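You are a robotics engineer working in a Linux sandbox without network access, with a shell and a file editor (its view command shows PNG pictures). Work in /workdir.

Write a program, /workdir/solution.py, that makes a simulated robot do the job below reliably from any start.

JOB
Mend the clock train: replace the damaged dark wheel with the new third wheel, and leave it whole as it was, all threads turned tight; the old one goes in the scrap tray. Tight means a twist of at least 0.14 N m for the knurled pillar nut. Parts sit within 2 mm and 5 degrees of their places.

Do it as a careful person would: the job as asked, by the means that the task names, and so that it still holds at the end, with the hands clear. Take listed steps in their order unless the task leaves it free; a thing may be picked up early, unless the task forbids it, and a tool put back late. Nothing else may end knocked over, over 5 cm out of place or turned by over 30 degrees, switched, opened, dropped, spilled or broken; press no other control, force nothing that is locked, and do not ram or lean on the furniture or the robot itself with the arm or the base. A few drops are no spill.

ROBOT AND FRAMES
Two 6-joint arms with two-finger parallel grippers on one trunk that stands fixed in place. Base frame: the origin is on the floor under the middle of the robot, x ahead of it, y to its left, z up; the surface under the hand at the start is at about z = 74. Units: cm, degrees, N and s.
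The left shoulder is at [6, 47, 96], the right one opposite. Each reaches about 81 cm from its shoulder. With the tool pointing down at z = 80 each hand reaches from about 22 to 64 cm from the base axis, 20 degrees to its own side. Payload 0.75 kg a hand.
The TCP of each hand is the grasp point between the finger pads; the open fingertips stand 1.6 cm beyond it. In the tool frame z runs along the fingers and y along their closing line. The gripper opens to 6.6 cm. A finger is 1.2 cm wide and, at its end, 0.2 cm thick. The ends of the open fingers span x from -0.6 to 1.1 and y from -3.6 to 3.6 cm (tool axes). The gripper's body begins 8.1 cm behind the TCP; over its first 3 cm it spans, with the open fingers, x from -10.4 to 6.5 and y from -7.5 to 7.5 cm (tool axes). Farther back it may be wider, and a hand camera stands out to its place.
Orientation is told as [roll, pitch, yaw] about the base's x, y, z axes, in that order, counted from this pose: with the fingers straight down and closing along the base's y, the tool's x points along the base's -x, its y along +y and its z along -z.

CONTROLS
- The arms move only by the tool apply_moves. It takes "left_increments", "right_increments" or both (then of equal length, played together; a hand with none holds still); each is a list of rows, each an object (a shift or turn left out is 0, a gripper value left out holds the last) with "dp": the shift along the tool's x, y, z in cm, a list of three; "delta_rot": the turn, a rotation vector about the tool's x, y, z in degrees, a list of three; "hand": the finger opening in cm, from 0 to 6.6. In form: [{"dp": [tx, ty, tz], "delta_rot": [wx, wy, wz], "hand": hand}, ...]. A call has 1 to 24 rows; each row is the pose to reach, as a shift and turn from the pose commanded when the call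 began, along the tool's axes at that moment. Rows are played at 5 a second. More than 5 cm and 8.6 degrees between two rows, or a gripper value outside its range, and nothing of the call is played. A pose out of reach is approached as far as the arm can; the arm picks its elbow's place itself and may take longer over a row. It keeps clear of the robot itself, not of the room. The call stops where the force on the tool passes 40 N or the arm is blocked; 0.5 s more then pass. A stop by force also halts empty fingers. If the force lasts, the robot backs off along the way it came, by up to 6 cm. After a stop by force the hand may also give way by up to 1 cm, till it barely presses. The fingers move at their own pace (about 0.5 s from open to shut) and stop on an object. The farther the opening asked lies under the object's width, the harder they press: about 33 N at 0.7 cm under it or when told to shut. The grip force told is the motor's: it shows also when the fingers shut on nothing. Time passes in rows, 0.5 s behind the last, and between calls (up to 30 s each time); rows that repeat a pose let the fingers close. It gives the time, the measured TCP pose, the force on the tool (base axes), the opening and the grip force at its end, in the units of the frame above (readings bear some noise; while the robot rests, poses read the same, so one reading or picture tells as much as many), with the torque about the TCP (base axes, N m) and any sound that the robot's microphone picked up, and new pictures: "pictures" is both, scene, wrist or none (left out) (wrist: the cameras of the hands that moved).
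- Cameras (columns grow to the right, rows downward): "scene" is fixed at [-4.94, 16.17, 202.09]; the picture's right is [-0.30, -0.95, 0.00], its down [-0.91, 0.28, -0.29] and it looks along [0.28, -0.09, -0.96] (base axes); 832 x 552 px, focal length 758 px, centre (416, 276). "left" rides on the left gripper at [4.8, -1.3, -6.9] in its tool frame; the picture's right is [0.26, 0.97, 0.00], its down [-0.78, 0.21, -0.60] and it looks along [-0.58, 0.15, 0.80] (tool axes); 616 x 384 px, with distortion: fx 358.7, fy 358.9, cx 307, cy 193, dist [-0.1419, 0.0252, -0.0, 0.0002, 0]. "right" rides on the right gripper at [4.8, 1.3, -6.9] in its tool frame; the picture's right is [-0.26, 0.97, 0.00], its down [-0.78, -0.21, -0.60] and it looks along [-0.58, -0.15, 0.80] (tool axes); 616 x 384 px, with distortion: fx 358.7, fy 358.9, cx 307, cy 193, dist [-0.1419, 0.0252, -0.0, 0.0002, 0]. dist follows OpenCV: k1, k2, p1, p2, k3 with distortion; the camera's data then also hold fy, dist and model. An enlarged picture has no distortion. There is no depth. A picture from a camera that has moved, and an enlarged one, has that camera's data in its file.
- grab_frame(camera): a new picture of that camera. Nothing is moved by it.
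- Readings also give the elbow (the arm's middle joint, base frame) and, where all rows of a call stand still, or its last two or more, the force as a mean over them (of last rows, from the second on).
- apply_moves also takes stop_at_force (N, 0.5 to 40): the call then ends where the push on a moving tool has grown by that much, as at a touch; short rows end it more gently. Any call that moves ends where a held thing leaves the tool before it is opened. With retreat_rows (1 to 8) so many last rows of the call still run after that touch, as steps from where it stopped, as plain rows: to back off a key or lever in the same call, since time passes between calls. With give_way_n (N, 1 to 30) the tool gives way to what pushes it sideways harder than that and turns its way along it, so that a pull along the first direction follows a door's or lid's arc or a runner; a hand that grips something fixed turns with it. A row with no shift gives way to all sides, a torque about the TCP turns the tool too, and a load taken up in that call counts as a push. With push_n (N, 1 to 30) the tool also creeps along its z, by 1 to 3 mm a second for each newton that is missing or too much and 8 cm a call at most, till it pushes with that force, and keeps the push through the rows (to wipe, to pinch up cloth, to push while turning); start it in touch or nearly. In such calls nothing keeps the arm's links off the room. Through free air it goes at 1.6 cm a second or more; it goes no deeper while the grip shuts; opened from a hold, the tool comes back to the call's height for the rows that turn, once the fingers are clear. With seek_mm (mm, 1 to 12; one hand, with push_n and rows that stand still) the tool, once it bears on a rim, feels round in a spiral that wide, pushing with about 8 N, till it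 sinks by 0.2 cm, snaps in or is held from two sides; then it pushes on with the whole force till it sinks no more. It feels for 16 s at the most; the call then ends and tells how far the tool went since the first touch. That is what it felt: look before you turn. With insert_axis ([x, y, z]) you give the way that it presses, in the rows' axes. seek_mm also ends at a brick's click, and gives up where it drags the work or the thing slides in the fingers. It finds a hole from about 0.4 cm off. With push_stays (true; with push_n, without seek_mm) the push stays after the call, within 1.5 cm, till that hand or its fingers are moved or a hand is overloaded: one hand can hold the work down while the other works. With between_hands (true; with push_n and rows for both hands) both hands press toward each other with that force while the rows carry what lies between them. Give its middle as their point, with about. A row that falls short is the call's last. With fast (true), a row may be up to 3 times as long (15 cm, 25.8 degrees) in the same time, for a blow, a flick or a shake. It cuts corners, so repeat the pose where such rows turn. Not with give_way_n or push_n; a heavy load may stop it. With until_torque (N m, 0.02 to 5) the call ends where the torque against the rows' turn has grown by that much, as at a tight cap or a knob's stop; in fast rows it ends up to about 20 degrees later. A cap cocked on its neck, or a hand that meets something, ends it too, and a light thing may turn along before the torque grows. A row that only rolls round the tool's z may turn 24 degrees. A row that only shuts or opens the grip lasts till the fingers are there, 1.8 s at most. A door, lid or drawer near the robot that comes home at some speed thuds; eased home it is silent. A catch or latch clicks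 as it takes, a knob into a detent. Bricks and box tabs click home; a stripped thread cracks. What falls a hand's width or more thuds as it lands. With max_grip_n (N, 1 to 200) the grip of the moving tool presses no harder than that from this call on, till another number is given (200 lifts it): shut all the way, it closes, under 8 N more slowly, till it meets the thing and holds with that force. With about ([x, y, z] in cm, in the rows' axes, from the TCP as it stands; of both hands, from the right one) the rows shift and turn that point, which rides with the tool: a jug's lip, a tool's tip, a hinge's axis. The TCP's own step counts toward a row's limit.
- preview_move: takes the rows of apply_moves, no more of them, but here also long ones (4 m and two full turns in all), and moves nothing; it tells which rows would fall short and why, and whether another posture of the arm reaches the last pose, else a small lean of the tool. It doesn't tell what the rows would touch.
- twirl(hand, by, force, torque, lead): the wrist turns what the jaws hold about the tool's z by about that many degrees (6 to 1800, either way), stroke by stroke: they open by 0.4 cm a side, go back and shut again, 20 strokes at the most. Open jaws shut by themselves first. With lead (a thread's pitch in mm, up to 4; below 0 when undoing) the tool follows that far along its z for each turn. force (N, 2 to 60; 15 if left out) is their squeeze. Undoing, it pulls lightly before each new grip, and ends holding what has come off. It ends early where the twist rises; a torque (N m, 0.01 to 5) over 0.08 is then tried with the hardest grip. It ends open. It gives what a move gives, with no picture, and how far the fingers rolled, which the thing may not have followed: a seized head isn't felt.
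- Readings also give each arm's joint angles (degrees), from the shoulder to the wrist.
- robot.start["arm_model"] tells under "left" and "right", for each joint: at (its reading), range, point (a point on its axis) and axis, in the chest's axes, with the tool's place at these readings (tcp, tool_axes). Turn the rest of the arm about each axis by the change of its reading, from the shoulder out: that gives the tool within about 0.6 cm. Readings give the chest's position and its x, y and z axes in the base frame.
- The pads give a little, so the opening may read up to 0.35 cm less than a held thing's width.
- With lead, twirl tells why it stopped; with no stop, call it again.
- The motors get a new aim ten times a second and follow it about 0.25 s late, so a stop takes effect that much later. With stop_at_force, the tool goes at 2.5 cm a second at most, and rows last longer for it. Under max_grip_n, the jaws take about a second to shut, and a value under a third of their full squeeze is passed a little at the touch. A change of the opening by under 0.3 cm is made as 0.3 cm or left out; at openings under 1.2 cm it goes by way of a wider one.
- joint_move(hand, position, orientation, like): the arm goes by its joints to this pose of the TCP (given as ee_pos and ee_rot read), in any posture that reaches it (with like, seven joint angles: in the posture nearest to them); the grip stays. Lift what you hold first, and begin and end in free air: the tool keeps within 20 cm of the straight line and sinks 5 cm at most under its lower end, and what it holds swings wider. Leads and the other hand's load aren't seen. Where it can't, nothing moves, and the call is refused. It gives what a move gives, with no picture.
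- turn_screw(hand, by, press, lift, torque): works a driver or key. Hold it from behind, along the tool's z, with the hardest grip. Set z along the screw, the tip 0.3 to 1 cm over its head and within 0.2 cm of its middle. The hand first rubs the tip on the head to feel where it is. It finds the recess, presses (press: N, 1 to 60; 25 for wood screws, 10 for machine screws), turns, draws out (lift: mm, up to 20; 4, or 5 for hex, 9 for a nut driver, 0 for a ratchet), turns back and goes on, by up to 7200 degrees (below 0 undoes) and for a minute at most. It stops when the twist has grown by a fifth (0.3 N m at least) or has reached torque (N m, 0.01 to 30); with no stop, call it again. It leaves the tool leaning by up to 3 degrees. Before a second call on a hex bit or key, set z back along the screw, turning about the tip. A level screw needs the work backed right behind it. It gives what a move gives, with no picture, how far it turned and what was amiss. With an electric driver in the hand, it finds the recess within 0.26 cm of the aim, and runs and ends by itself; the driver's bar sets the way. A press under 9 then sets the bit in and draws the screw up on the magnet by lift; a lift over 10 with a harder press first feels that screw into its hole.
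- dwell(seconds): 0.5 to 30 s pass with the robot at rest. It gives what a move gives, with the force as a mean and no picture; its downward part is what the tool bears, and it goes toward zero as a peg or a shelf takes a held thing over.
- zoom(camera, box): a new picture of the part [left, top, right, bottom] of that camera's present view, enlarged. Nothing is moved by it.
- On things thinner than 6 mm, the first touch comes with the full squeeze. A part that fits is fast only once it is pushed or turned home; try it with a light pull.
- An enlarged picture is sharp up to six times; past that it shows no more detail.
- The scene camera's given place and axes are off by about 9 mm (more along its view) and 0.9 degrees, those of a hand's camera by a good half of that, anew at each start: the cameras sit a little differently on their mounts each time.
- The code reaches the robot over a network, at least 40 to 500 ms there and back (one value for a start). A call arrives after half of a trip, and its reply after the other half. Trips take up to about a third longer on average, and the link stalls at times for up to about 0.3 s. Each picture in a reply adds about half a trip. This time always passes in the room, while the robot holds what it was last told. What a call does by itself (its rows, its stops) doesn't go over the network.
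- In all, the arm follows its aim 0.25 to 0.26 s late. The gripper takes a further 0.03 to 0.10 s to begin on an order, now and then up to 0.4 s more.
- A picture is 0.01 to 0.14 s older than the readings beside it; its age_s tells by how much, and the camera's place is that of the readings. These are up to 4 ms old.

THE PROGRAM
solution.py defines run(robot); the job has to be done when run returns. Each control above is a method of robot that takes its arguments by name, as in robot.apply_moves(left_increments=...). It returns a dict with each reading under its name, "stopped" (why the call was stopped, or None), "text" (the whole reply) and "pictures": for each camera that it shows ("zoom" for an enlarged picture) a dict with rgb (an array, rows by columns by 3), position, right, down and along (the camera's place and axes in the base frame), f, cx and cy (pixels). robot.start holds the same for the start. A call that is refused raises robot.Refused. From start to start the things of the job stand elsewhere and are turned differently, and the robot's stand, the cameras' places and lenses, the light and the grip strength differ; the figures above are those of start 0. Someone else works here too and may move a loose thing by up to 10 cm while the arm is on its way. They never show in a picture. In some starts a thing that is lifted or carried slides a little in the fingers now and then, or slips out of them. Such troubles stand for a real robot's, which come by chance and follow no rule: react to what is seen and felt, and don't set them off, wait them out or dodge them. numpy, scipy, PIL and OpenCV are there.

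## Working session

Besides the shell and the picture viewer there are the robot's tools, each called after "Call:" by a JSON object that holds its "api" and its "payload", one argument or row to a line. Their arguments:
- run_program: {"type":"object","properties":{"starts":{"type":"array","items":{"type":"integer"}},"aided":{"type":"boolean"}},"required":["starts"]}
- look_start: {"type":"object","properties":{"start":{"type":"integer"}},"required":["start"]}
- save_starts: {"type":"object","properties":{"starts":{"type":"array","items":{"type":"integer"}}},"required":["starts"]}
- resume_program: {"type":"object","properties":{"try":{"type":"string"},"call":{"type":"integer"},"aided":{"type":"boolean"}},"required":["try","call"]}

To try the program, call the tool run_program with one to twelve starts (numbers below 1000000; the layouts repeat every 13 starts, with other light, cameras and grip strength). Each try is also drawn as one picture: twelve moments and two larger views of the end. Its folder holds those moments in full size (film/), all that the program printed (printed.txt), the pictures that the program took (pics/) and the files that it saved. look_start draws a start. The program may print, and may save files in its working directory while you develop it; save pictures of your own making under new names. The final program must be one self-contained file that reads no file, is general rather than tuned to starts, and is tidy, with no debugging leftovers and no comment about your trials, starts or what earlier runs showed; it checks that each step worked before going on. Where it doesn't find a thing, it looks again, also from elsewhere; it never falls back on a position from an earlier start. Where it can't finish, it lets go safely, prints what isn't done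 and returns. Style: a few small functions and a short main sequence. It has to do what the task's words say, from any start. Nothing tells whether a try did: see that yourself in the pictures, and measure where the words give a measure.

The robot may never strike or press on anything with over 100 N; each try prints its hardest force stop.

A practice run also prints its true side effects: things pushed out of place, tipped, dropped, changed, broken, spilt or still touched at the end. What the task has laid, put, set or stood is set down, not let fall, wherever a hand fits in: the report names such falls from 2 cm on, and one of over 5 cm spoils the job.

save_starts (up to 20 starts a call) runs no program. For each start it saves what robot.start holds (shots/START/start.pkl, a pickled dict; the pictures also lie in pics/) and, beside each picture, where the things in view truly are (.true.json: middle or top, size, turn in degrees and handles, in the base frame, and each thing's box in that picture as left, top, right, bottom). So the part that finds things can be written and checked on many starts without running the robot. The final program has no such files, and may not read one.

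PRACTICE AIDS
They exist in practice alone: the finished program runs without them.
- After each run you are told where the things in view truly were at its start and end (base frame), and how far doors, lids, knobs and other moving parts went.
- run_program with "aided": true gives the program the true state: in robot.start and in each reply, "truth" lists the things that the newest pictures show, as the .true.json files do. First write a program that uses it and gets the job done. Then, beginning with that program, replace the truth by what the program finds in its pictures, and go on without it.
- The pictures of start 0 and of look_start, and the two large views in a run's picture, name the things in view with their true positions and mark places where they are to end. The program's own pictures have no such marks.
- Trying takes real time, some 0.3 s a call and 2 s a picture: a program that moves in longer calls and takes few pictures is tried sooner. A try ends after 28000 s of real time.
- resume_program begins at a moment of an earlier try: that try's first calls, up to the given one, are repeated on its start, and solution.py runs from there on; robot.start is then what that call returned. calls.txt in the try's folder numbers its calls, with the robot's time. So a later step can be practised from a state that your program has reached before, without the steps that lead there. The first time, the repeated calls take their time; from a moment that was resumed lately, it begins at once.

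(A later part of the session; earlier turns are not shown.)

```bash
cd /workdir && cat src/80_steps.py
```

```text
# ---------------------------------------------------------------- taking and laying down

def approach(shop, hand, part, grasp):
    """Brings the open fingers over a part and looks; gives the grasp as it then is, or None to plan anew."""
    planned = part.pose @ grasp
    hover = shifted(planned, UP * HOVER)
    if part.fitted:
        shop.come_over(hand, part, hover, part.opening)
        shop.look(hand)
        return grasp
    back, gap = shifted(hover, hover[:3, 2] * [-1, -1, 0] * part.step_back), part.opening + 2.5
    shop.travel(hand, back if shop.relief(part).allows(hand, back, gap) else hover, gap)
    seen = shop.spot(hand.unhidden(shop.look(hand)), part, part.middle(part.pose), 4)
    part.pose = shop.search(part) if seen is None else seen
    grasp = min((spun(spin) @ grasp for spin in part.spins), key=lambda g: np.abs(difference(part.pose @ g, planned)).sum())
    miss = difference(part.pose @ grasp, planned)
    near = seen is not None and np.linalg.norm(miss[:3]) < 3 and np.linalg.norm(miss[3:]) < 20
    return grasp if near and shop.relief(part, -.25).workable(hand, part.pose @ grasp, part, HOVER) else None


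def close_on(hand, part, grasp):
    """Lowers the fingers round a part and shuts them; tells whether they have it."""
    goal = shifted(part.pose @ grasp, -UP * part.dig * part.fitted)
    hand.line(shifted(goal, UP * 2.5), speed=2, gap=part.opening)
    hand.line(goal, speed=1, free=False)
    hand.settle(goal, across=.12, height=.1, tries=3)
    if part.dig and not part.fitted:
        hand.line(shifted(goal, -UP * part.dig), speed=.2, free=False)
    hand.grip(0)
    if abs(hand.gap - part.width + .07) > .25:
        hand.grip(part.opening)
        hand.line(shifted(goal, UP * HOVER))
        return False
    hand.seize(part, grasp)
    return True


def take(shop, hand, part, grasp):
    """Takes a part up from where it is; tells whether the hand has it."""
    grasp = approach(shop, hand, part, grasp)
    if grasp is None or not close_on(hand, part, grasp):
        return False
    if part.fitted and isinstance(part, Nut):
        unscrew(shop, hand, part)
    else:
        hand.line(shifted(hand.pose, UP * 1.5), speed=.5)
        shop.lift(hand, (part.lift if part.fitted else HOVER) - 1.5)
    part.fitted = False
    hand.gauge(shop.look(hand))
    return True


def sink(hand, goal, heights, push=3.):
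    """Goes down toward a pose, height by height, till the tool bears on something; tells whether it did."""
    hand.line(shifted(goal, UP * heights[0]), speed=1, free=False)
    unloaded = hand.force[2]
    for height in heights[1:]:
        hand.line(shifted(goal, UP * height), speed=.3, free=False)
        if hand.force[2] - unloaded > push:
            return True
    return False


def let_go(shop, hand, part, pose, gap):
    part.pose, hand.part = pose, None
    hand.relax()
    hand.grip(gap)
    shop.lift(hand, HOVER)


def place_is_free(shop, view, part, pose):
    """Whether a view shows the tray, or bare mat, where a part is to lie."""
    place, tray = part.middle(pose), shop.tray
    if tray.holds(place):
        return refine(shop.masked(view, tray), tray.shape, tray.pose, tray.pose, [.3] * 3 + [1] * 3).support > .75
    return view.share(carry(spun(bearing(pose[:3, 0]), (*place[:2], TABLE)), part.footprint), 'mat') > .85


def lay(shop, hand, holds):
    """Sets the held part down on the mat, for one of the holds to take it again; without any, in the tray."""
    part = hand.part
    for last_try in (False, False, True):
        pose, grasp = last_move(shop, hand, holds)
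        shop.travel(hand, shifted(pose @ grasp, UP * HOVER))
        if place_is_free(shop, hand.unhidden(shop.look(hand)), part, pose) or last_try:
            break
        shop.review([shop.tray] + shop.loose_parts())
    sink(hand, pose @ grasp, np.r_[.7, .15:-.9:-.25])
    let_go(shop, hand, part, shop.grounded(part, pose, UP), max(part.opening, 3))
    seen = shop.spot(hand.unhidden(shop.look(hand)), part, part.middle(part.pose), 4)
    part.pose = part.pose if seen is None else seen


def bring(shop, part, next_holds):
    """Lays a part on the mat so that one of the next holds can take it; without any, in the tray."""
    for _ in range(5):
        hand, grasp = first_move(shop, part, (fitting_holds if part.fitted else all_holds)(shop, part), next_holds)
        if take(shop, hand, part, grasp):
            return lay(shop, hand, next_holds)
    raise Failed(f'the {part.name} could not be picked up')


def fetch(shop, part):
    """Takes a loose part in a hold in which it can be fitted, if need be after laying it elsewhere; gives the hand."""
    holds = fitting_holds(shop, part)
    for _ in range(7):
        options = (option for spare in SPARES[1:] for option in grasps(shop.relief(part, spare), part, part.pose, holds, part.spins))
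        hold, grasp = next(options, (None, None))
        if hold is None:
            bring(shop, part, holds)
        elif take(shop, hold[1], part, grasp):
            return hold[1]
    raise Failed(f'the {part.name} could not be picked up')


# ---------------------------------------------------------------- fitting

PECKS = [(0, 0), (0, 0), (.12, 0), (-.12, 0), (0, .12), (0, -.12), (.22, .1), (-.22, -.1), (.22, -.1), (-.22, .1)]


def line_up(shop, hand, seat, across):
    """Brings the held part just over a seat, after a last look; gives the tool's pose with the part on it."""
    part = hand.part
    hand.line(shifted(seat, UP * (part.entry + .7)) @ inverse(hand.hold), speed=1.5)
    hand.gauge(shop.look(hand))
    goal = seat @ inverse(hand.hold)
    hand.settle(shifted(goal, UP * (part.entry + .45)), hand.hold[:3, 3], across, height=.2, twist=part.twist)
    return goal


def peck(shop, hand, seat):
    """Sinks the held part toward a seat; gives how high over the seat it comes to bear."""
    sink(hand, line_up(shop, hand, seat, .05), np.arange(hand.part.entry + .2, -.25, -.22), 4)
    return (hand.pose @ hand.hold - seat)[2, 3]


def find_holes(shop, hand, seat):
    """Lowers the held wheel or bridge, here and there, till it goes in; tells whether it did.

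    The camera tells little of how far off the part is. The first touch beside the hole makes up for that.
    """
    part = hand.part
    ways = np.array([heading(yaw_of(hand.pose) + quarter) for quarter in (0, 90)])
    for count, offset in enumerate(PECKS):
        rise = peck(shop, hand, shifted(seat, offset @ ways))
        if rise < .3:
            return True
        if count == 0 and abs(rise - part.entry) < .35:
            sight_line = hand.pose[:3, :3] @ (hand.hold - hand.mount)[:3, 3]
            seat = shifted(seat, sight_line * (rise - part.entry) / sight_line[2])
        hand.line(shifted(hand.pose, UP * (part.entry + .5 - rise)), speed=.5, free=False)
    return False


def find_stud(shop, hand, seat):
    """Feels the held nut onto its stud; tells whether it seems to sit there. The arm yields outward as it presses."""
    nut, inward = hand.part, unit((hand.chain.shoulder - seat[:3, 3]) * [1, 1, 0])
    goal = line_up(shop, hand, shifted(seat, .15 * inward), .08)
    hand.line(shifted(goal, UP * (nut.entry + .1)), speed=.3, free=False)
    hand.play([hand.aim] * 2, push_n=5, seek_mm=4, insert_axis=(-hand.reading[2, :3]).tolist())
    miss = (hand.pose @ hand.hold - seat)[:3, 3]
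    return np.linalg.norm(miss[:2]) < .55 and -.35 < miss[2] < nut.entry


def insert(shop, hand):
    """Lowers the held part till it is in its hole or on its studs, and keeps hold of it; tells whether it went in."""
    part = hand.part
    goal = next(seat_poses(shop.relief(part, -.25), hand, part, hand.hold), (None, None))[1]
    if goal is None:
        return False
    seat, aside = goal @ hand.hold, part.sidestep * shop.movement.pose[:3, 0]
    shop.come_over(hand, part, shifted(goal, aside + UP * part.lift))
    hand.gauge(shop.look(hand))
    hand.line(shifted(seat, aside + UP * (part.entry + 1.2)) @ inverse(hand.hold), speed=1.5)
    if (find_stud if isinstance(part, Nut) else find_holes)(shop, hand, seat):
        return True
    shop.lift(hand, part.lift - (hand.pose @ hand.hold - seat)[2, 3])
    return False


def fit(shop, part):
    """Fetches a loose part and puts it in its place; a nut is turned tight."""
    for _ in range(3):
        hand = fetch(shop, part)
        if insert(shop, hand) and (not isinstance(part, Nut) or screw_on(shop, hand, part)):
            let_go(shop, hand, part, part.seat, part.opening)
            part.fitted = True
            return
        lay(shop, hand, fitting_holds(shop, part))
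    raise Failed(f'the {part.name} does not go into its place')


# ---------------------------------------------------------------- threads

class Wrench:
    """A hand that turns a nut on its stud, stroke by stroke."""
    EASY_GRIP = 1.7

    def __init__(self, shop, hand, nut):
        self.shop, self.hand, self.nut, self.misses = shop, hand, nut, 0
        self.lean = min(nut.leans, key=lambda lean: abs(lean - angle(hand.pose[:3, 2], -UP)))
        self.ends = sweep(shop.relief(nut), hand, nut, self.lean)
        hand.part, nut.fitted, nut.undone = None, True, np.clip(nut.undone, 0, nut.TURNS)

    @property
    def spin(self):
        return self.ends[0] + (yaw_of(inverse(self.nut.seat) @ self.hand.pose) - self.ends[0] + 15) % 360 - 15

    def pose(self, spin):
        return self.nut.seated @ self.nut.grasp(spin, self.lean)

    def offset(self):
        """How far the pads are off their place on the nut, in the tool's frame."""
        return carry(inverse(self.pose(self.spin)) @ self.hand.pose, FINGERTIP) - FINGERTIP

    def grips(self):
        return abs(self.hand.gap - self.nut.width) < .4

    def swing(self, start, by, climb, gap, pace=None, **options):
        """Sets the fingers to a gap, then turns a pose round the stud as it climbs; tells whether it got there."""
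        hand, path = self.hand, [self.hand.joints]
        for share in np.linspace(0, 1, int(abs(by) / (pace or (12 if self.lean else 23))) + 2)[1:]:
            pose = shifted(swung(start, self.nut.seat[:3, 3], UP * by * share), UP * climb * share)
            path.append(hand.joints_for(pose, path[-1]))
            if path[-1] is None:
                raise Failed(f'the {self.nut.name} is out of reach')
        aims = hand.aims_along(path, 1.5)
        return hand.play([hand.aim] + aims + aims[-1:], gap, fast=True, **options)

    def set_on(self, spin):
        self.hand.settle(self.pose(spin), across=.2, height=.2, twist=3, tries=4)
        if np.linalg.norm(self.offset()) > .45:
            self.start_over()

    def start_over(self):
        """Lifts the fingers clear of a nut that they have missed, looks, and lowers them round it again."""
        self.misses += 1
        if self.misses > 2:
            raise Lost(f'the fingers get no hold on the {self.nut.name}')
        hand, spin = self.hand, np.clip(self.spin, *self.ends)
        hand.line(shifted(hand.pose, UP * 2), speed=1, free=False)
        hand.line(shifted(self.pose(spin), UP * 2.2), speed=1, free=False, gap=self.nut.opening)
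        self.shop.look(hand)
        hand.line(self.pose(spin), speed=1, free=False)
        self.set_on(spin)

    def go_back(self, spin):
        """Swings the open fingers to a spin."""
        self.swing(self.pose(self.spin), spin - self.spin, 0, self.nut.opening)
        self.set_on(spin)

    def stroke(self, spin, gap=0, press=0., **options):
        """Grips the nut and turns it to a spin, following its thread; tells whether it got there.

        The pads may roll off a nut that resists. They are then set round it again.
        """
        hand, nut, first = self.hand, self.nut, self.spin
        start = shifted(self.pose(first) @ frame(position=self.offset() * [1, 0, 1]), -UP * press)
        done = self.swing(start, spin - first, (spin - first) / 360 * nut.PITCH, gap, **options)
        if not self.grips():
            self.start_over()
            return False
        self.misses, nut.undone = 0, nut.undone + (self.spin - first) / 360
        hand.feel(FINGERTIP, nut.middle(nut.seated))
        return done

    def comes_off(self):
        """Pulls at the nut, if it is gripped. If that lifts it off its stud, it is in the hand from then on."""
        hand, nut, start = self.hand, self.nut, self.hand.pose
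        for pull in (.8, 1.4, 2) if self.grips() else ():
            hand.line(shifted(start, UP * pull), speed=.7, free=False)
            risen = carry(hand.pose - start, FINGERTIP)[2]
            if not self.grips():
                self.start_over()
                return False
            if hand.force[2] < -9:
                break
            if risen > .5:
                nut.fitted, nut.undone, nut.pose = False, nut.TURNS, shifted(nut.seated, UP * risen)
                hand.seize(nut, nut.grasp(self.spin, self.lean))
                return True
        hand.line(start, free=False)
        return False

    def run_down(self):
        """Turns the nut down with an easy grip till it meets the bridge."""
        for _ in range(int(10 * 360 / np.ptp(self.ends))):
            self.go_back(self.ends[1])
            free = self.stroke(self.ends[0], self.EASY_GRIP, until_torque=.1)
            if self.nut.undone < (-1.5 if free else .5):
                return

    def tighten(self, twist):
        """Turns on slowly with the full grip; tells whether the twist came up so far before the pads slipped."""
        self.go_back(min(self.spin + 40, self.ends[1]))
        return not self.stroke(self.spin - 40, pace=2.5, until_torque=twist) and self.grips()


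def unscrew(shop, hand, nut):
    """Undoes the gripped nut till a pull lifts it off its stud, and keeps hold of it."""
    wrench = Wrench(shop, hand, nut)
    hand.feel(FINGERTIP, nut.middle(nut.seated))
    if wrench.ends[1] - wrench.spin > 120:
        wrench.stroke(wrench.spin + 80)
    for _ in range(int(13 * 360 / np.ptp(wrench.ends))):
        wrench.stroke(wrench.ends[1])
        if nut.undone > nut.TURNS - .1 and wrench.comes_off():
            return
        wrench.go_back(wrench.ends[0])
    raise Failed(f'the {nut.name} does not come off')


def screw_on(shop, hand, nut):
    """Turns the nut, which rests on its stud, down and tight. If its thread does not take, it stays in the hand."""
    wrench = Wrench(shop, hand, nut)
    wrench.stroke(min(wrench.spin + 40, wrench.ends[1]), press=.2)
    wrench.stroke(wrench.ends[0], press=.2)
    if wrench.comes_off():
        return False
    for twist in [np.clip(.009 * hand.squeeze, .17, .24)] + [.15] * 4:
        wrench.run_down()
        if wrench.tighten(twist):
            return True
    print(f'The {nut.name} is turned as far as the pads hold, but its twist is not confirmed.')
    return True
```

```bash
cd /workdir && cat src/40_hand.py
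```

```text
# ---------------------------------------------------------------- the arms

MOVING_JOINTS = [0, 1, 3, 4, 5, 6]
TRUNK_FRONT, TRUNK_TOP = 17.3, 86.


class Chain:
    """An arm's kinematics, from the model that the robot gives."""

    def __init__(self, start, side):
        model = start['arm_model'][side]
        chest = frame(np.array(start['chest axes']).T, start['chest position'])
        self.at, self.limits = (np.array(model[key], float)[MOVING_JOINTS] for key in ('at', 'range'))
        self.points = carry(chest, model['point'])[MOVING_JOINTS]
        self.axes = np.array([unit(chest[:3, :3] @ model['axis'][j]) for j in MOVING_JOINTS])
        self.tool = chest @ frame(Rotation.from_matrix(np.array(model['tool_axes']).T).as_matrix(), model['tcp'])
        self.shoulder = self.points[1]
        self.arm_length = sum(np.linalg.norm(self.points[b] - self.points[a]) for a, b in ((1, 2), (2, 4)))
        self.hand_length = np.linalg.norm(self.tool[:3, 3] - self.points[4])

    def forward(self, joints):
        """The tool's pose, and its change (as nudged takes it) for a degree of each joint."""
        pose, points, axes = np.eye(4), [], []
        for point, axis, rotation in zip(self.points, self.axes, turn(self.axes * (joints - self.at)[:, None])):
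            points.append(carry(pose, point))
            axes.append(pose[:3, :3] @ axis)
            pose = pose @ frame(rotation, point - rotation @ point)
        pose = pose @ self.tool
        return pose, np.c_[np.radians(np.cross(axes, pose[:3, 3] - points)), axes].T

    def slack(self, pose):
        """How much farther the arm could stretch toward the wrist's place."""
        wrist = pose[..., :3, 3] - self.hand_length * pose[..., :3, 2]
        return self.arm_length - np.linalg.norm(wrist - self.shoulder, axis=-1)

    def usual_joints(self, goal):
        """A first guess of the joint angles for a pose."""
        outward = bearing(goal[:3, 3] - self.hand_length * goal[:3, 2] - self.shoulder)
        sense = np.sign(self.axes[0, 2])
        return np.array([sense * outward, 25, 60, 0, 85, wrap(sense * (outward - yaw_of(goal)))])

    def solve(self, goal, joints):
        """Joint angles near the given ones that reach the goal, or None."""
        if self.slack(goal) < .02:
            return None
        joints = np.array(joints, float)
        for _ in range(25):
            pose, slopes = self.forward(joints)
            miss = difference(goal, pose)
            if np.abs(miss).max() < 1e-3:
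                joints[5] = wrap(joints[5])
                inside = np.all((joints > self.limits[:, 0] + 3) & (joints < self.limits[:, 1] - 3))
                return joints if inside else None
            step = np.linalg.solve(slopes.T @ slopes + 1e-7 * np.eye(6), slopes.T @ miss)
            joints += step * min(1, 25 / np.abs(step).max())
            joints[2] = max(joints[2], 3)
        return None


class Hand:
    """One arm with its gripper and camera.

    The readings are off, so their error is learnt from pictures of the movement: joint offsets, a shift
    of the base, and a rest that holds only near the last picture. The joints stick, so each is aimed beyond
    its goal by the lag that it has shown in that direction.
    """
    ERROR_SPREAD = np.r_[1.5, 1.5, 1.5, 3, 3, 3, 1.8, 1.8, .5, .07, .07, .07, .25, .25, .25]

    def __init__(self, robot, side):
        self.robot, self.side = robot, side
        self.chain = Chain(robot.start, side)
        self.error, self.error_doubt = np.zeros(15), np.diag(self.ERROR_SPREAD ** 2)
        self.lag = np.array([[-.29, -1.9, -1.05, -.1, -.08, -.25], [.29, -.45, -.12, .1, .08, .25]])
        self.take(robot.start)
        self.aim = None
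        self.last_sight = self.reading
        self.mount = inverse(self.reading) @ View(robot.start['pictures'][side]).pose
        self.gains = np.ones(3)
        self.home = tool_pose(self.chain.shoulder + (38, 0, 13), 0, 0)
        self.part, self.hold = None, None

    def take(self, reply):
        value = {key[len(self.side) + 1:]: item for key, item in reply.items() if key.startswith(self.side + '_')}
        self.reply = reply
        self.reading = frame(Rotation.from_euler('xyz', value['ee_rot'], degrees=True).as_matrix() @ TOOL_DOWN,
                             value['ee_pos'])
        self.gap, self.squeeze = value['finger_gap'], value['grasp_force']
        self.force, self.torque = np.array(value['wrist_force']), np.array(value['ft_torque'])
        joints = np.array(value['joint angles'])[MOVING_JOINTS]
        finer = self.chain.solve(self.reading, joints)
        self.joints = joints if finer is None or np.abs(finer - joints).max() > 1 else finer

    def error_map(self, joints):
        return np.c_[self.chain.forward(joints)[1], np.eye(6)[:, :3], np.eye(6)]

    @property
    def pose(self):
        """Where the tool truly is."""
        return nudged(self.reading, self.error_map(self.joints) @ self.error)

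    def pose_at(self, joints):
        return nudged(self.chain.forward(joints)[0], self.error_map(joints) @ self.error)

    def clear_of_trunk(self, joints, gap):
        points = carry(self.chain.forward(joints)[0], np.vstack([finger_points(round(gap, 1)), GRIPPER_BODY]))
        return not np.any((points[:, 0] < TRUNK_FRONT) & (points[:, 2] < TRUNK_TOP))

    def lowest_points(self):
        """Points on the fingers and their load, in the tool's frame."""
        return np.vstack([finger_points(round(self.gap, 1))] + ([self.load.points] if self.part else []))

    @property
    def load(self):
        """The shape of the part that is held, in the tool's frame."""
        return self.part.shape(carry(inverse(self.hold), self.mount[:3, 3])).moved(self.hold)

    def joints_for(self, goal, near=None):
        """The joint readings at which the tool is truly at the goal, or None."""
        joints = self.chain.usual_joints(goal) if near is None else near
        for _ in range(3 if near is None else 2):
            if joints is not None:
                joints = self.chain.solve(nudged(goal, -self.error_map(joints) @ self.error), joints)
        return joints

    def doubt_here(self):
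        """Lets the local part of the error fade with the way gone since the last picture."""
        gone = difference(self.reading, self.last_sight)
        keep = np.r_[np.ones(9), np.full(6, .9 * np.exp(-np.linalg.norm(gone / [8, 8, 8, 30, 30, 30])))]
        self.error = self.error * keep
        self.error_doubt = self.error_doubt * np.outer(keep, keep) + np.diag((1 - keep ** 2) * self.ERROR_SPREAD ** 2)
        self.last_sight = self.reading
        slopes = self.error_map(self.joints)
        return slopes @ self.error_doubt @ slopes.T

    def learn(self, change, doubt):
        """Takes in that the tool was seen at nudged(self.pose, change)."""
        slopes = self.error_map(self.joints)
        gain = self.error_doubt @ slopes.T @ np.linalg.inv(slopes @ self.error_doubt @ slopes.T + doubt)
        self.error = self.error + gain @ change
        self.error_doubt = self.error_doubt - gain @ slopes @ self.error_doubt

    def jump(self, pose):
        """Goes to a pose as read, which makes the commanded pose known."""
        angles = Rotation.from_matrix(pose[:3, :3] @ TOOL_DOWN).as_euler('xyz', degrees=True)
        like = np.insert(self.joints, 2, 0).tolist()
        self.take(self.robot.joint_move(hand=self.side, position=pose[:3, 3].tolist(), orientation=angles.tolist(),
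                                        like=like))
        self.aim = self.chain.solve(pose, self.joints)

    def stay(self):
        """Makes the commanded pose known again, as one that leaves the joints where they are."""
        self.jump(self.chain.forward(self.joints + self.lag.mean(0))[0])

    def play(self, aims, gap=None, fast=False, **options):
        """Commands a row for each set of joint angles, more where the step is long; tells whether all were played."""
        rows, start = [], self.aim
        for aim in aims:
            count = self.rows_between(start, aim, *((13, 25.4) if fast else (4.6, 8.2)))
            rows += list(np.linspace(start, aim, count + 1)[1:])
            start = aim
        for first in range(0, len(rows), 24):
            back = inverse(self.chain.forward(self.aim)[0])
            steps = [back @ self.chain.forward(row)[0] for row in rows[first:first + 24]]
            increments = [{'dp': step[:3, 3].tolist(), 'delta_rot': turn_of(step[:3, :3]).tolist(),
                           **({} if gap is None else {'hand': float(gap)})} for step in steps]
            self.take(self.robot.apply_moves(**{self.side + '_increments': increments}, fast=fast, **options))
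            self.aim, stopped = rows[first:first + 24][-1], self.reply['stopped']
            if stopped or 'push_n' in options:
                self.stay()
            if self.part and gap is None and self.gap < self.part.width - .4:
                raise Lost(f'the {self.part.name} slipped out of the fingers')
            if stopped:
                return False
        return True

    def rows_between(self, start, end, shift, swing):
        """How many rows it takes from one set of joint angles to another, by at most so much a row."""
        poses = [self.chain.forward(q)[0] for q in np.linspace(start, end, int(np.abs(end - start).max() / 30) + 2)]
        steps = np.array([difference(b, a) for a, b in zip(poses, poses[1:])])
        size = max(np.linalg.norm(steps[:, :3], axis=1).max() / shift, np.linalg.norm(steps[:, 3:], axis=1).max() / swing)
        return max(1, int(np.ceil(size * len(steps) * (1 if len(steps) == 1 and size <= 1 else 1.06))))

    def aim_at(self, joints, before):
        """What to command to get from one set of joint angles to another."""
        return joints + self.lag.mean(0) + np.clip((joints - before) / .03, -1, 1) * (self.lag[1] - self.lag[0]) / 2

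    def note_lag(self, before, ways):
        """Learns from the joints that were to move in free air, each up (1) or down (-1)."""
        for j in np.flatnonzero(ways):
            edge = int(ways[j] > 0)
            change = self.aim[j] - self.joints[j] - self.lag[edge, j]
            if (self.joints[j] - before[j]) * ways[j] > .1 or change * ways[j] > 0 or j > 2:
                self.lag[edge, j] += .25 * np.clip(change, -.6, .6)
                self.lag[1 - edge, j] += (.25 if j > 2 else .1) * np.clip(change, -.6, .6)

    def aims_along(self, path, least=0.):
        """What to command for a path of joint angles; a joint that moves by less than least in all is left slack."""
        return [self.aim_at(b, np.where(np.ptp(path, axis=0) > least, a, b)) for a, b in zip(path, path[1:])]

    def follow(self, path, speed=4., free=True, **options):
        """Goes through a list of joint angles, by speed cm a row."""
        rows = [self.joints]
        for joints in path:
            count = self.rows_between(rows[-1], joints, speed, min(7.5, 4 * speed))
            rows += list(np.linspace(rows[-1], joints, count + 1)[1:])
        aims = self.aims_along(rows)
        done = self.play(aims + aims[-1:], **options)
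        if free and (not done or np.abs(self.joints - path[-1]).max() > 5):
            self.stay()
            raise Failed(f'the {self.side} arm was held up on its way')
        if free:
            last_leg = path[-1] - ([rows[0]] + list(path))[-2]
            self.note_lag(rows[0], np.sign(last_leg) * (np.abs(last_leg) > .3))
        return done

    def straight(self, start, goal, joints):
        """The joint angles along the straight way between two true poses, or None."""
        way, path = difference(goal, start), [joints]
        count = int(max(np.linalg.norm(way[:3]) / 3, np.linalg.norm(way[3:]) / 8)) + 1
        for share in np.arange(1, count + 1) / count:
            path.append(self.joints_for(nudged(start, way * share), path[-1]))
            if path[-1] is None:
                return None
        return path[1:]

    def line(self, goal, **options):
        """Goes straight to a true pose."""
        path = self.straight(self.pose, goal, self.joints)
        if path is None:
            raise Failed(f'a place is out of the {self.side} arm\'s reach')
        return self.follow(path, **options)

    def slopes_at(self, point):
        """How a point of the tool shifts, and how the tool turns, for a degree of each joint."""
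        pose, slopes = self.chain.forward(self.joints)
        slopes[:3] += np.radians(np.cross(slopes[3:].T, pose[:3, :3] @ point)).T
        return slopes

    def settle(self, goal, point=FINGERTIP, across=.07, height=.12, twist=1.5, tries=5):
        """Brings a point of the tool to its place in the goal pose; the wrist takes up what the arm cannot."""
        target = carry(goal, point)
        for _ in range(tries):
            pose = self.pose
            miss = np.r_[target - carry(pose, point), difference(goal, pose)[3:]]
            if np.linalg.norm(miss[:2]) < across and abs(miss[2]) < height and np.linalg.norm(miss[3:]) < twist:
                return True
            step = self.best_step(self.slopes_at(point), miss, np.r_[across / 3, across / 3, height, [twist / 2] * 3])
            before = self.joints
            if not self.play([self.aim_at(before + step, before)]):
                return False
            self.note_lag(before, np.sign(step))
        return False

    @staticmethod
    def best_step(slopes, miss, tolerance):
        """The joint step that best cancels a miss, leaving out the joints that would have too little to do."""
        least, used = np.array([.15, .15, .25, 0, 0, .3]), np.ones(6, bool)
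        while True:
            step = np.zeros(6)
            step[used] = np.linalg.lstsq(slopes[:, used] / tolerance[:, None], miss / tolerance, rcond=None)[0]
            idle = used & (np.abs(step) < least)
            if not idle.any():
                return step
            used[np.argmax(np.where(idle, 1 - np.abs(step) / (least + 1e-9), -1))] = False

    def relax(self):
        """Stops pressing on what the tool touches."""
        self.play([self.joints + self.lag.mean(0)])

    def grip(self, gap):
        self.play([self.aim] * 2, gap)

    def seize(self, part, grasp):
        """Notes that the fingers have shut on a part, which they were to take with a grasp."""
        slide = difference(inverse(self.pose) @ part.pose, inverse(grasp)) * [1, 0, 1, 0, 1, 0]
        self.part, self.hold = part, nudged(inverse(grasp), slide)

    def picture(self):
        view = View(self.robot.grab_frame(camera=self.side)['pictures'][self.side], self.gains)
        view.pose = self.pose @ self.mount
        return view

    def unhidden(self, view):
        """A picture of this hand less what the fingers and their load hide."""
        shape = fingers_shape(self.gap) + self.load if self.part else fingers_shape(self.gap)
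        return view.without(shape.moved(self.pose))

    def find_mount(self, latest):
        """Finds how the camera sits, from the open fingers in its first and its latest picture."""
        views = [View(self.robot.start['pictures'][self.side], self.gains), latest]
        shape, given = fingers_shape(self.gap), self.mount
        trials = []
        for depth in np.arange(-1.5, 1.6, .3):
            points = carry(inverse(shifted(given, given[:3, 2] * depth)), shape.points)
            for view in views:
                slide, score = best_slide(view, shape, view.pixels(points), 64, 3)
                trials.append((score, given[:3, 2] * depth - given[:3, :2] @ slide / view.f * points[0, 2]))
        terms = [(view, shape, lambda x: carry(inverse(nudged(given, x)), shape.points)) for view in views]
        fits = [Fit(terms, [.6] * 3 + [.35] * 3, np.r_[shift, 0, 0, 0], (16, 10, 5, 3, 3))
                for _, shift in sorted(trials, key=lambda trial: -trial[0])[:4]]
        best = max(fits, key=lambda fit: fit.support)
        if best.support > .6:
            self.mount = nudged(given, best.x)
        return best.support > .6

    def sight(self, view, shape):
        """Corrects the tool's place, and the view's, from a picture of a shape that stands in the room."""
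        spread = np.sqrt(np.diag(self.doubt_here())) + [.08, .08, .08, .3, .3, .3]
        pose, seen = self.pose, self.unhidden(view)
        terms = [(seen, shape, lambda x: carry(inverse(nudged(pose, x) @ self.mount), shape.points))]
        fits = [Fit(terms, spread, reaches=(8, 5, 3, 3))]
        lost = spread[3:].max() > 1.5
        if lost or fits[0].support < .5:
            for yaw in (-7, -3.5, 0, 3.5, 7) if lost else (0,):
                turned = swung(pose, shape.points.mean(0), UP * yaw)
                pixels = seen.pixels(terms[0][2](difference(turned, pose)))
                slide, _ = best_slide(seen, shape, pixels, 130 if lost else 40, 4)
                camera = turned @ self.mount
                swing = camera[:3, :2] @ np.degrees([slide[1], -slide[0]]) / view.f
                start = difference(swung(turned, camera[:3, 3], swing), pose)
                fits.append(Fit(terms, spread + [.2, .2, .2, .7, .7, .7], start, (20, 12, 8, 5, 3, 3)))
        fit = max(fits, key=lambda each: each.merit)
        if fit.support < (.55 if lost else .4) or fit.count < (120 if lost else 20):
            return False
        self.learn(fit.x, fit.doubt + np.diag([.01, .01, .01, .03, .03, .03]) ** 2)
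        view.pose = self.pose @ self.mount
        return True

    def gauge(self, view):
        """Measures how the held part sits between the pads; tells whether it was seen well enough."""
        seen = self.part.seen_in(self, view, self.pose @ self.hold)
        if seen is not None:
            self.hold = inverse(self.pose) @ seen
        return seen is not None

    def feel(self, point, place):
        """Corrects the tool's place from the fingers having shut on something fixed, midway between them."""
        self.doubt_here()
        across = np.r_[self.pose[:3, 1], 0, 0, 0]
        miss = (place - carry(self.pose, point)) @ across[:3]
        self.learn(miss * across, 1e3 * (np.eye(6) - np.outer(across, across)) + .06 ** 2 * np.eye(6))
```

Call:
{"api": "resume_program", "payload": {
  "try": "031_start44",
  "call": 98,
  "aided": true
}}

```text
start 44: the program ran to its end; ended at 298 s after 38 calls; force stops 0; side effects: none; picture: runs/032_start44/film.png
truly, at the start (base frame, cm): spring barrel middle [38.5, -1.8, 78.9], turned -90.0 degrees; centre wheel middle [38.5, -5.5, 78.9], turned -90.0 degrees; third wheel middle [33.7, 23.4, 75.7], turned 78.0 degrees; escape wheel middle [38.5, -11.6, 78.9], turned -90.0 degrees; train bridge middle [38.5, -6.0, 81.8], turned -90.0 degrees; knurled pillar nut middle [38.5, 2.7, 82.7], turned -90.0 degrees; knurled pillar nut middle [38.5, -14.7, 82.7], turned -90.0 degrees; damaged dark wheel middle [38.5, -8.8, 78.9], turned -90.0 degrees; scrap top [35.5, -26.5, 74.4], turned -90.0 degrees; wheel block middle [36.0, 13.0, 75.0], turned -90.0 degrees; sweep hand middle [25.5, 33.5, 76.1], turned -90.0 degrees; scrap tray middle [35.5, -26.5, 75.2], turned -90.0 degrees;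 long clock hand middle [25.9, 39.0, 76.0], turned -90.0 degrees; hands board middle [25.7, 43.0, 75.0], turned -90.0 degrees; short clock hand middle [25.0, 44.5, 76.0], turned -90.0 degrees; leaflet middle [65.5, -8.2, 87.3], turned -99.0 degrees
truly, at the end (base frame, cm): spring barrel middle [38.5, -1.8, 78.9], turned -92.0 degrees; centre wheel middle [38.9, -5.9, 78.9], turned -108.0 degrees; escape wheel middle [37.8, -11.5, 78.9], turned -90.0 degrees; train bridge middle [42.8, -8.3, 78.7], turned -124.0 degrees; knurled pillar nut middle [31.1, 3.4, 74.7], turned 1.0 degrees; knurled pillar nut middle [35.1, -14.9, 76.9], turned -27.0 degrees; damaged dark wheel middle [37.9, -8.9, 78.9], turned -89.0 degrees; scrap top [35.5, -26.5, 74.4], turned -90.0 degrees; wheel block middle [36.0, 13.0, 75.0], turned -90.0 degrees; scrap tray middle [35.5, -26.5, 75.2], turned -90.0 degrees; leaflet middle [65.5, -8.2, 87.3], turned -99.0 degrees
LOST first pillar nut from [-9.47 -7.51 10.99]
 LOST second pillar nut from [ 8.86 -3.42 11.19]
 CRASH
```

```bash
cd /workdir && ls runs | tail -3 && cat runs/032_start44/printed.txt | tail -20 && tail -30 runs/032_start44/log.txt | cut -c1-220
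```

```text
031_start54
031_start55
032_start44
LOST first pillar nut from [-9.47 -7.51 10.99]
 LOST second pillar nut from [ 8.86 -3.42 11.19]
 CRASH

   >> stopped in row 2 (left hand): the held thing left the tool
   stay [-0.02  0.02 -0.23] dt 0.9 F [ 4.2 -7.1 -0.9]
Traceback (most recent call last):
  File "solution.py", line 1968, in run
    try: test(Count(robot))
         ~~~~^^^^^^^^^^^^^^
  File "solution.py", line 2008, in test
    hand.line(shifted(hand.pose, UP * 1.5 - M[:3, 1] * side * np.sign(M[:2, 1] @ M[:2, 3]))); hand.grip(3)
    ~~~~~~~~~^^^^^^^^^^^^^^^^^^^^^^^^^^^^^^^^^^^^^^^^^^^^^^^^^^^^^^^^^^^^^^^^^^^^^^^^^^^^^^^
  File "solution.py", line 756, in line
    return self.follow(path, **options)
           ~~~~~~~~~~~^^^^^^^^^^^^^^^^^
  File "solution.py", line 732, in follow
    done = self.play(aims + aims[-1:], **options)
  File "solution.py", line 1885, in g
    def g(*a, **k): return w(f, *a, **k)
                           ~^^^^^^^^^^^^
  File "solution.py", line 1990, in _
    try: return f(h, aims, *a, **k)
                ~^^^^^^^^^^^^^^^^^^
  File "solution.py", line 1885, in g
    def g(*a, **k): return w(f, *a, **k)
                           ~^^^^^^^^^^^^
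  File "solution.py", line 1954, in _
    if 'seek_mm' not in k: return f(h, aims, *a, **k)
                                  ~^^^^^^^^^^^^^^^^^^
  File "solution.py", line 696, in play
    raise Lost(f'the {self.part.name} slipped out of the fingers')
<run_path>.Lost: the train bridge slipped out of the fingers
CRASH
```

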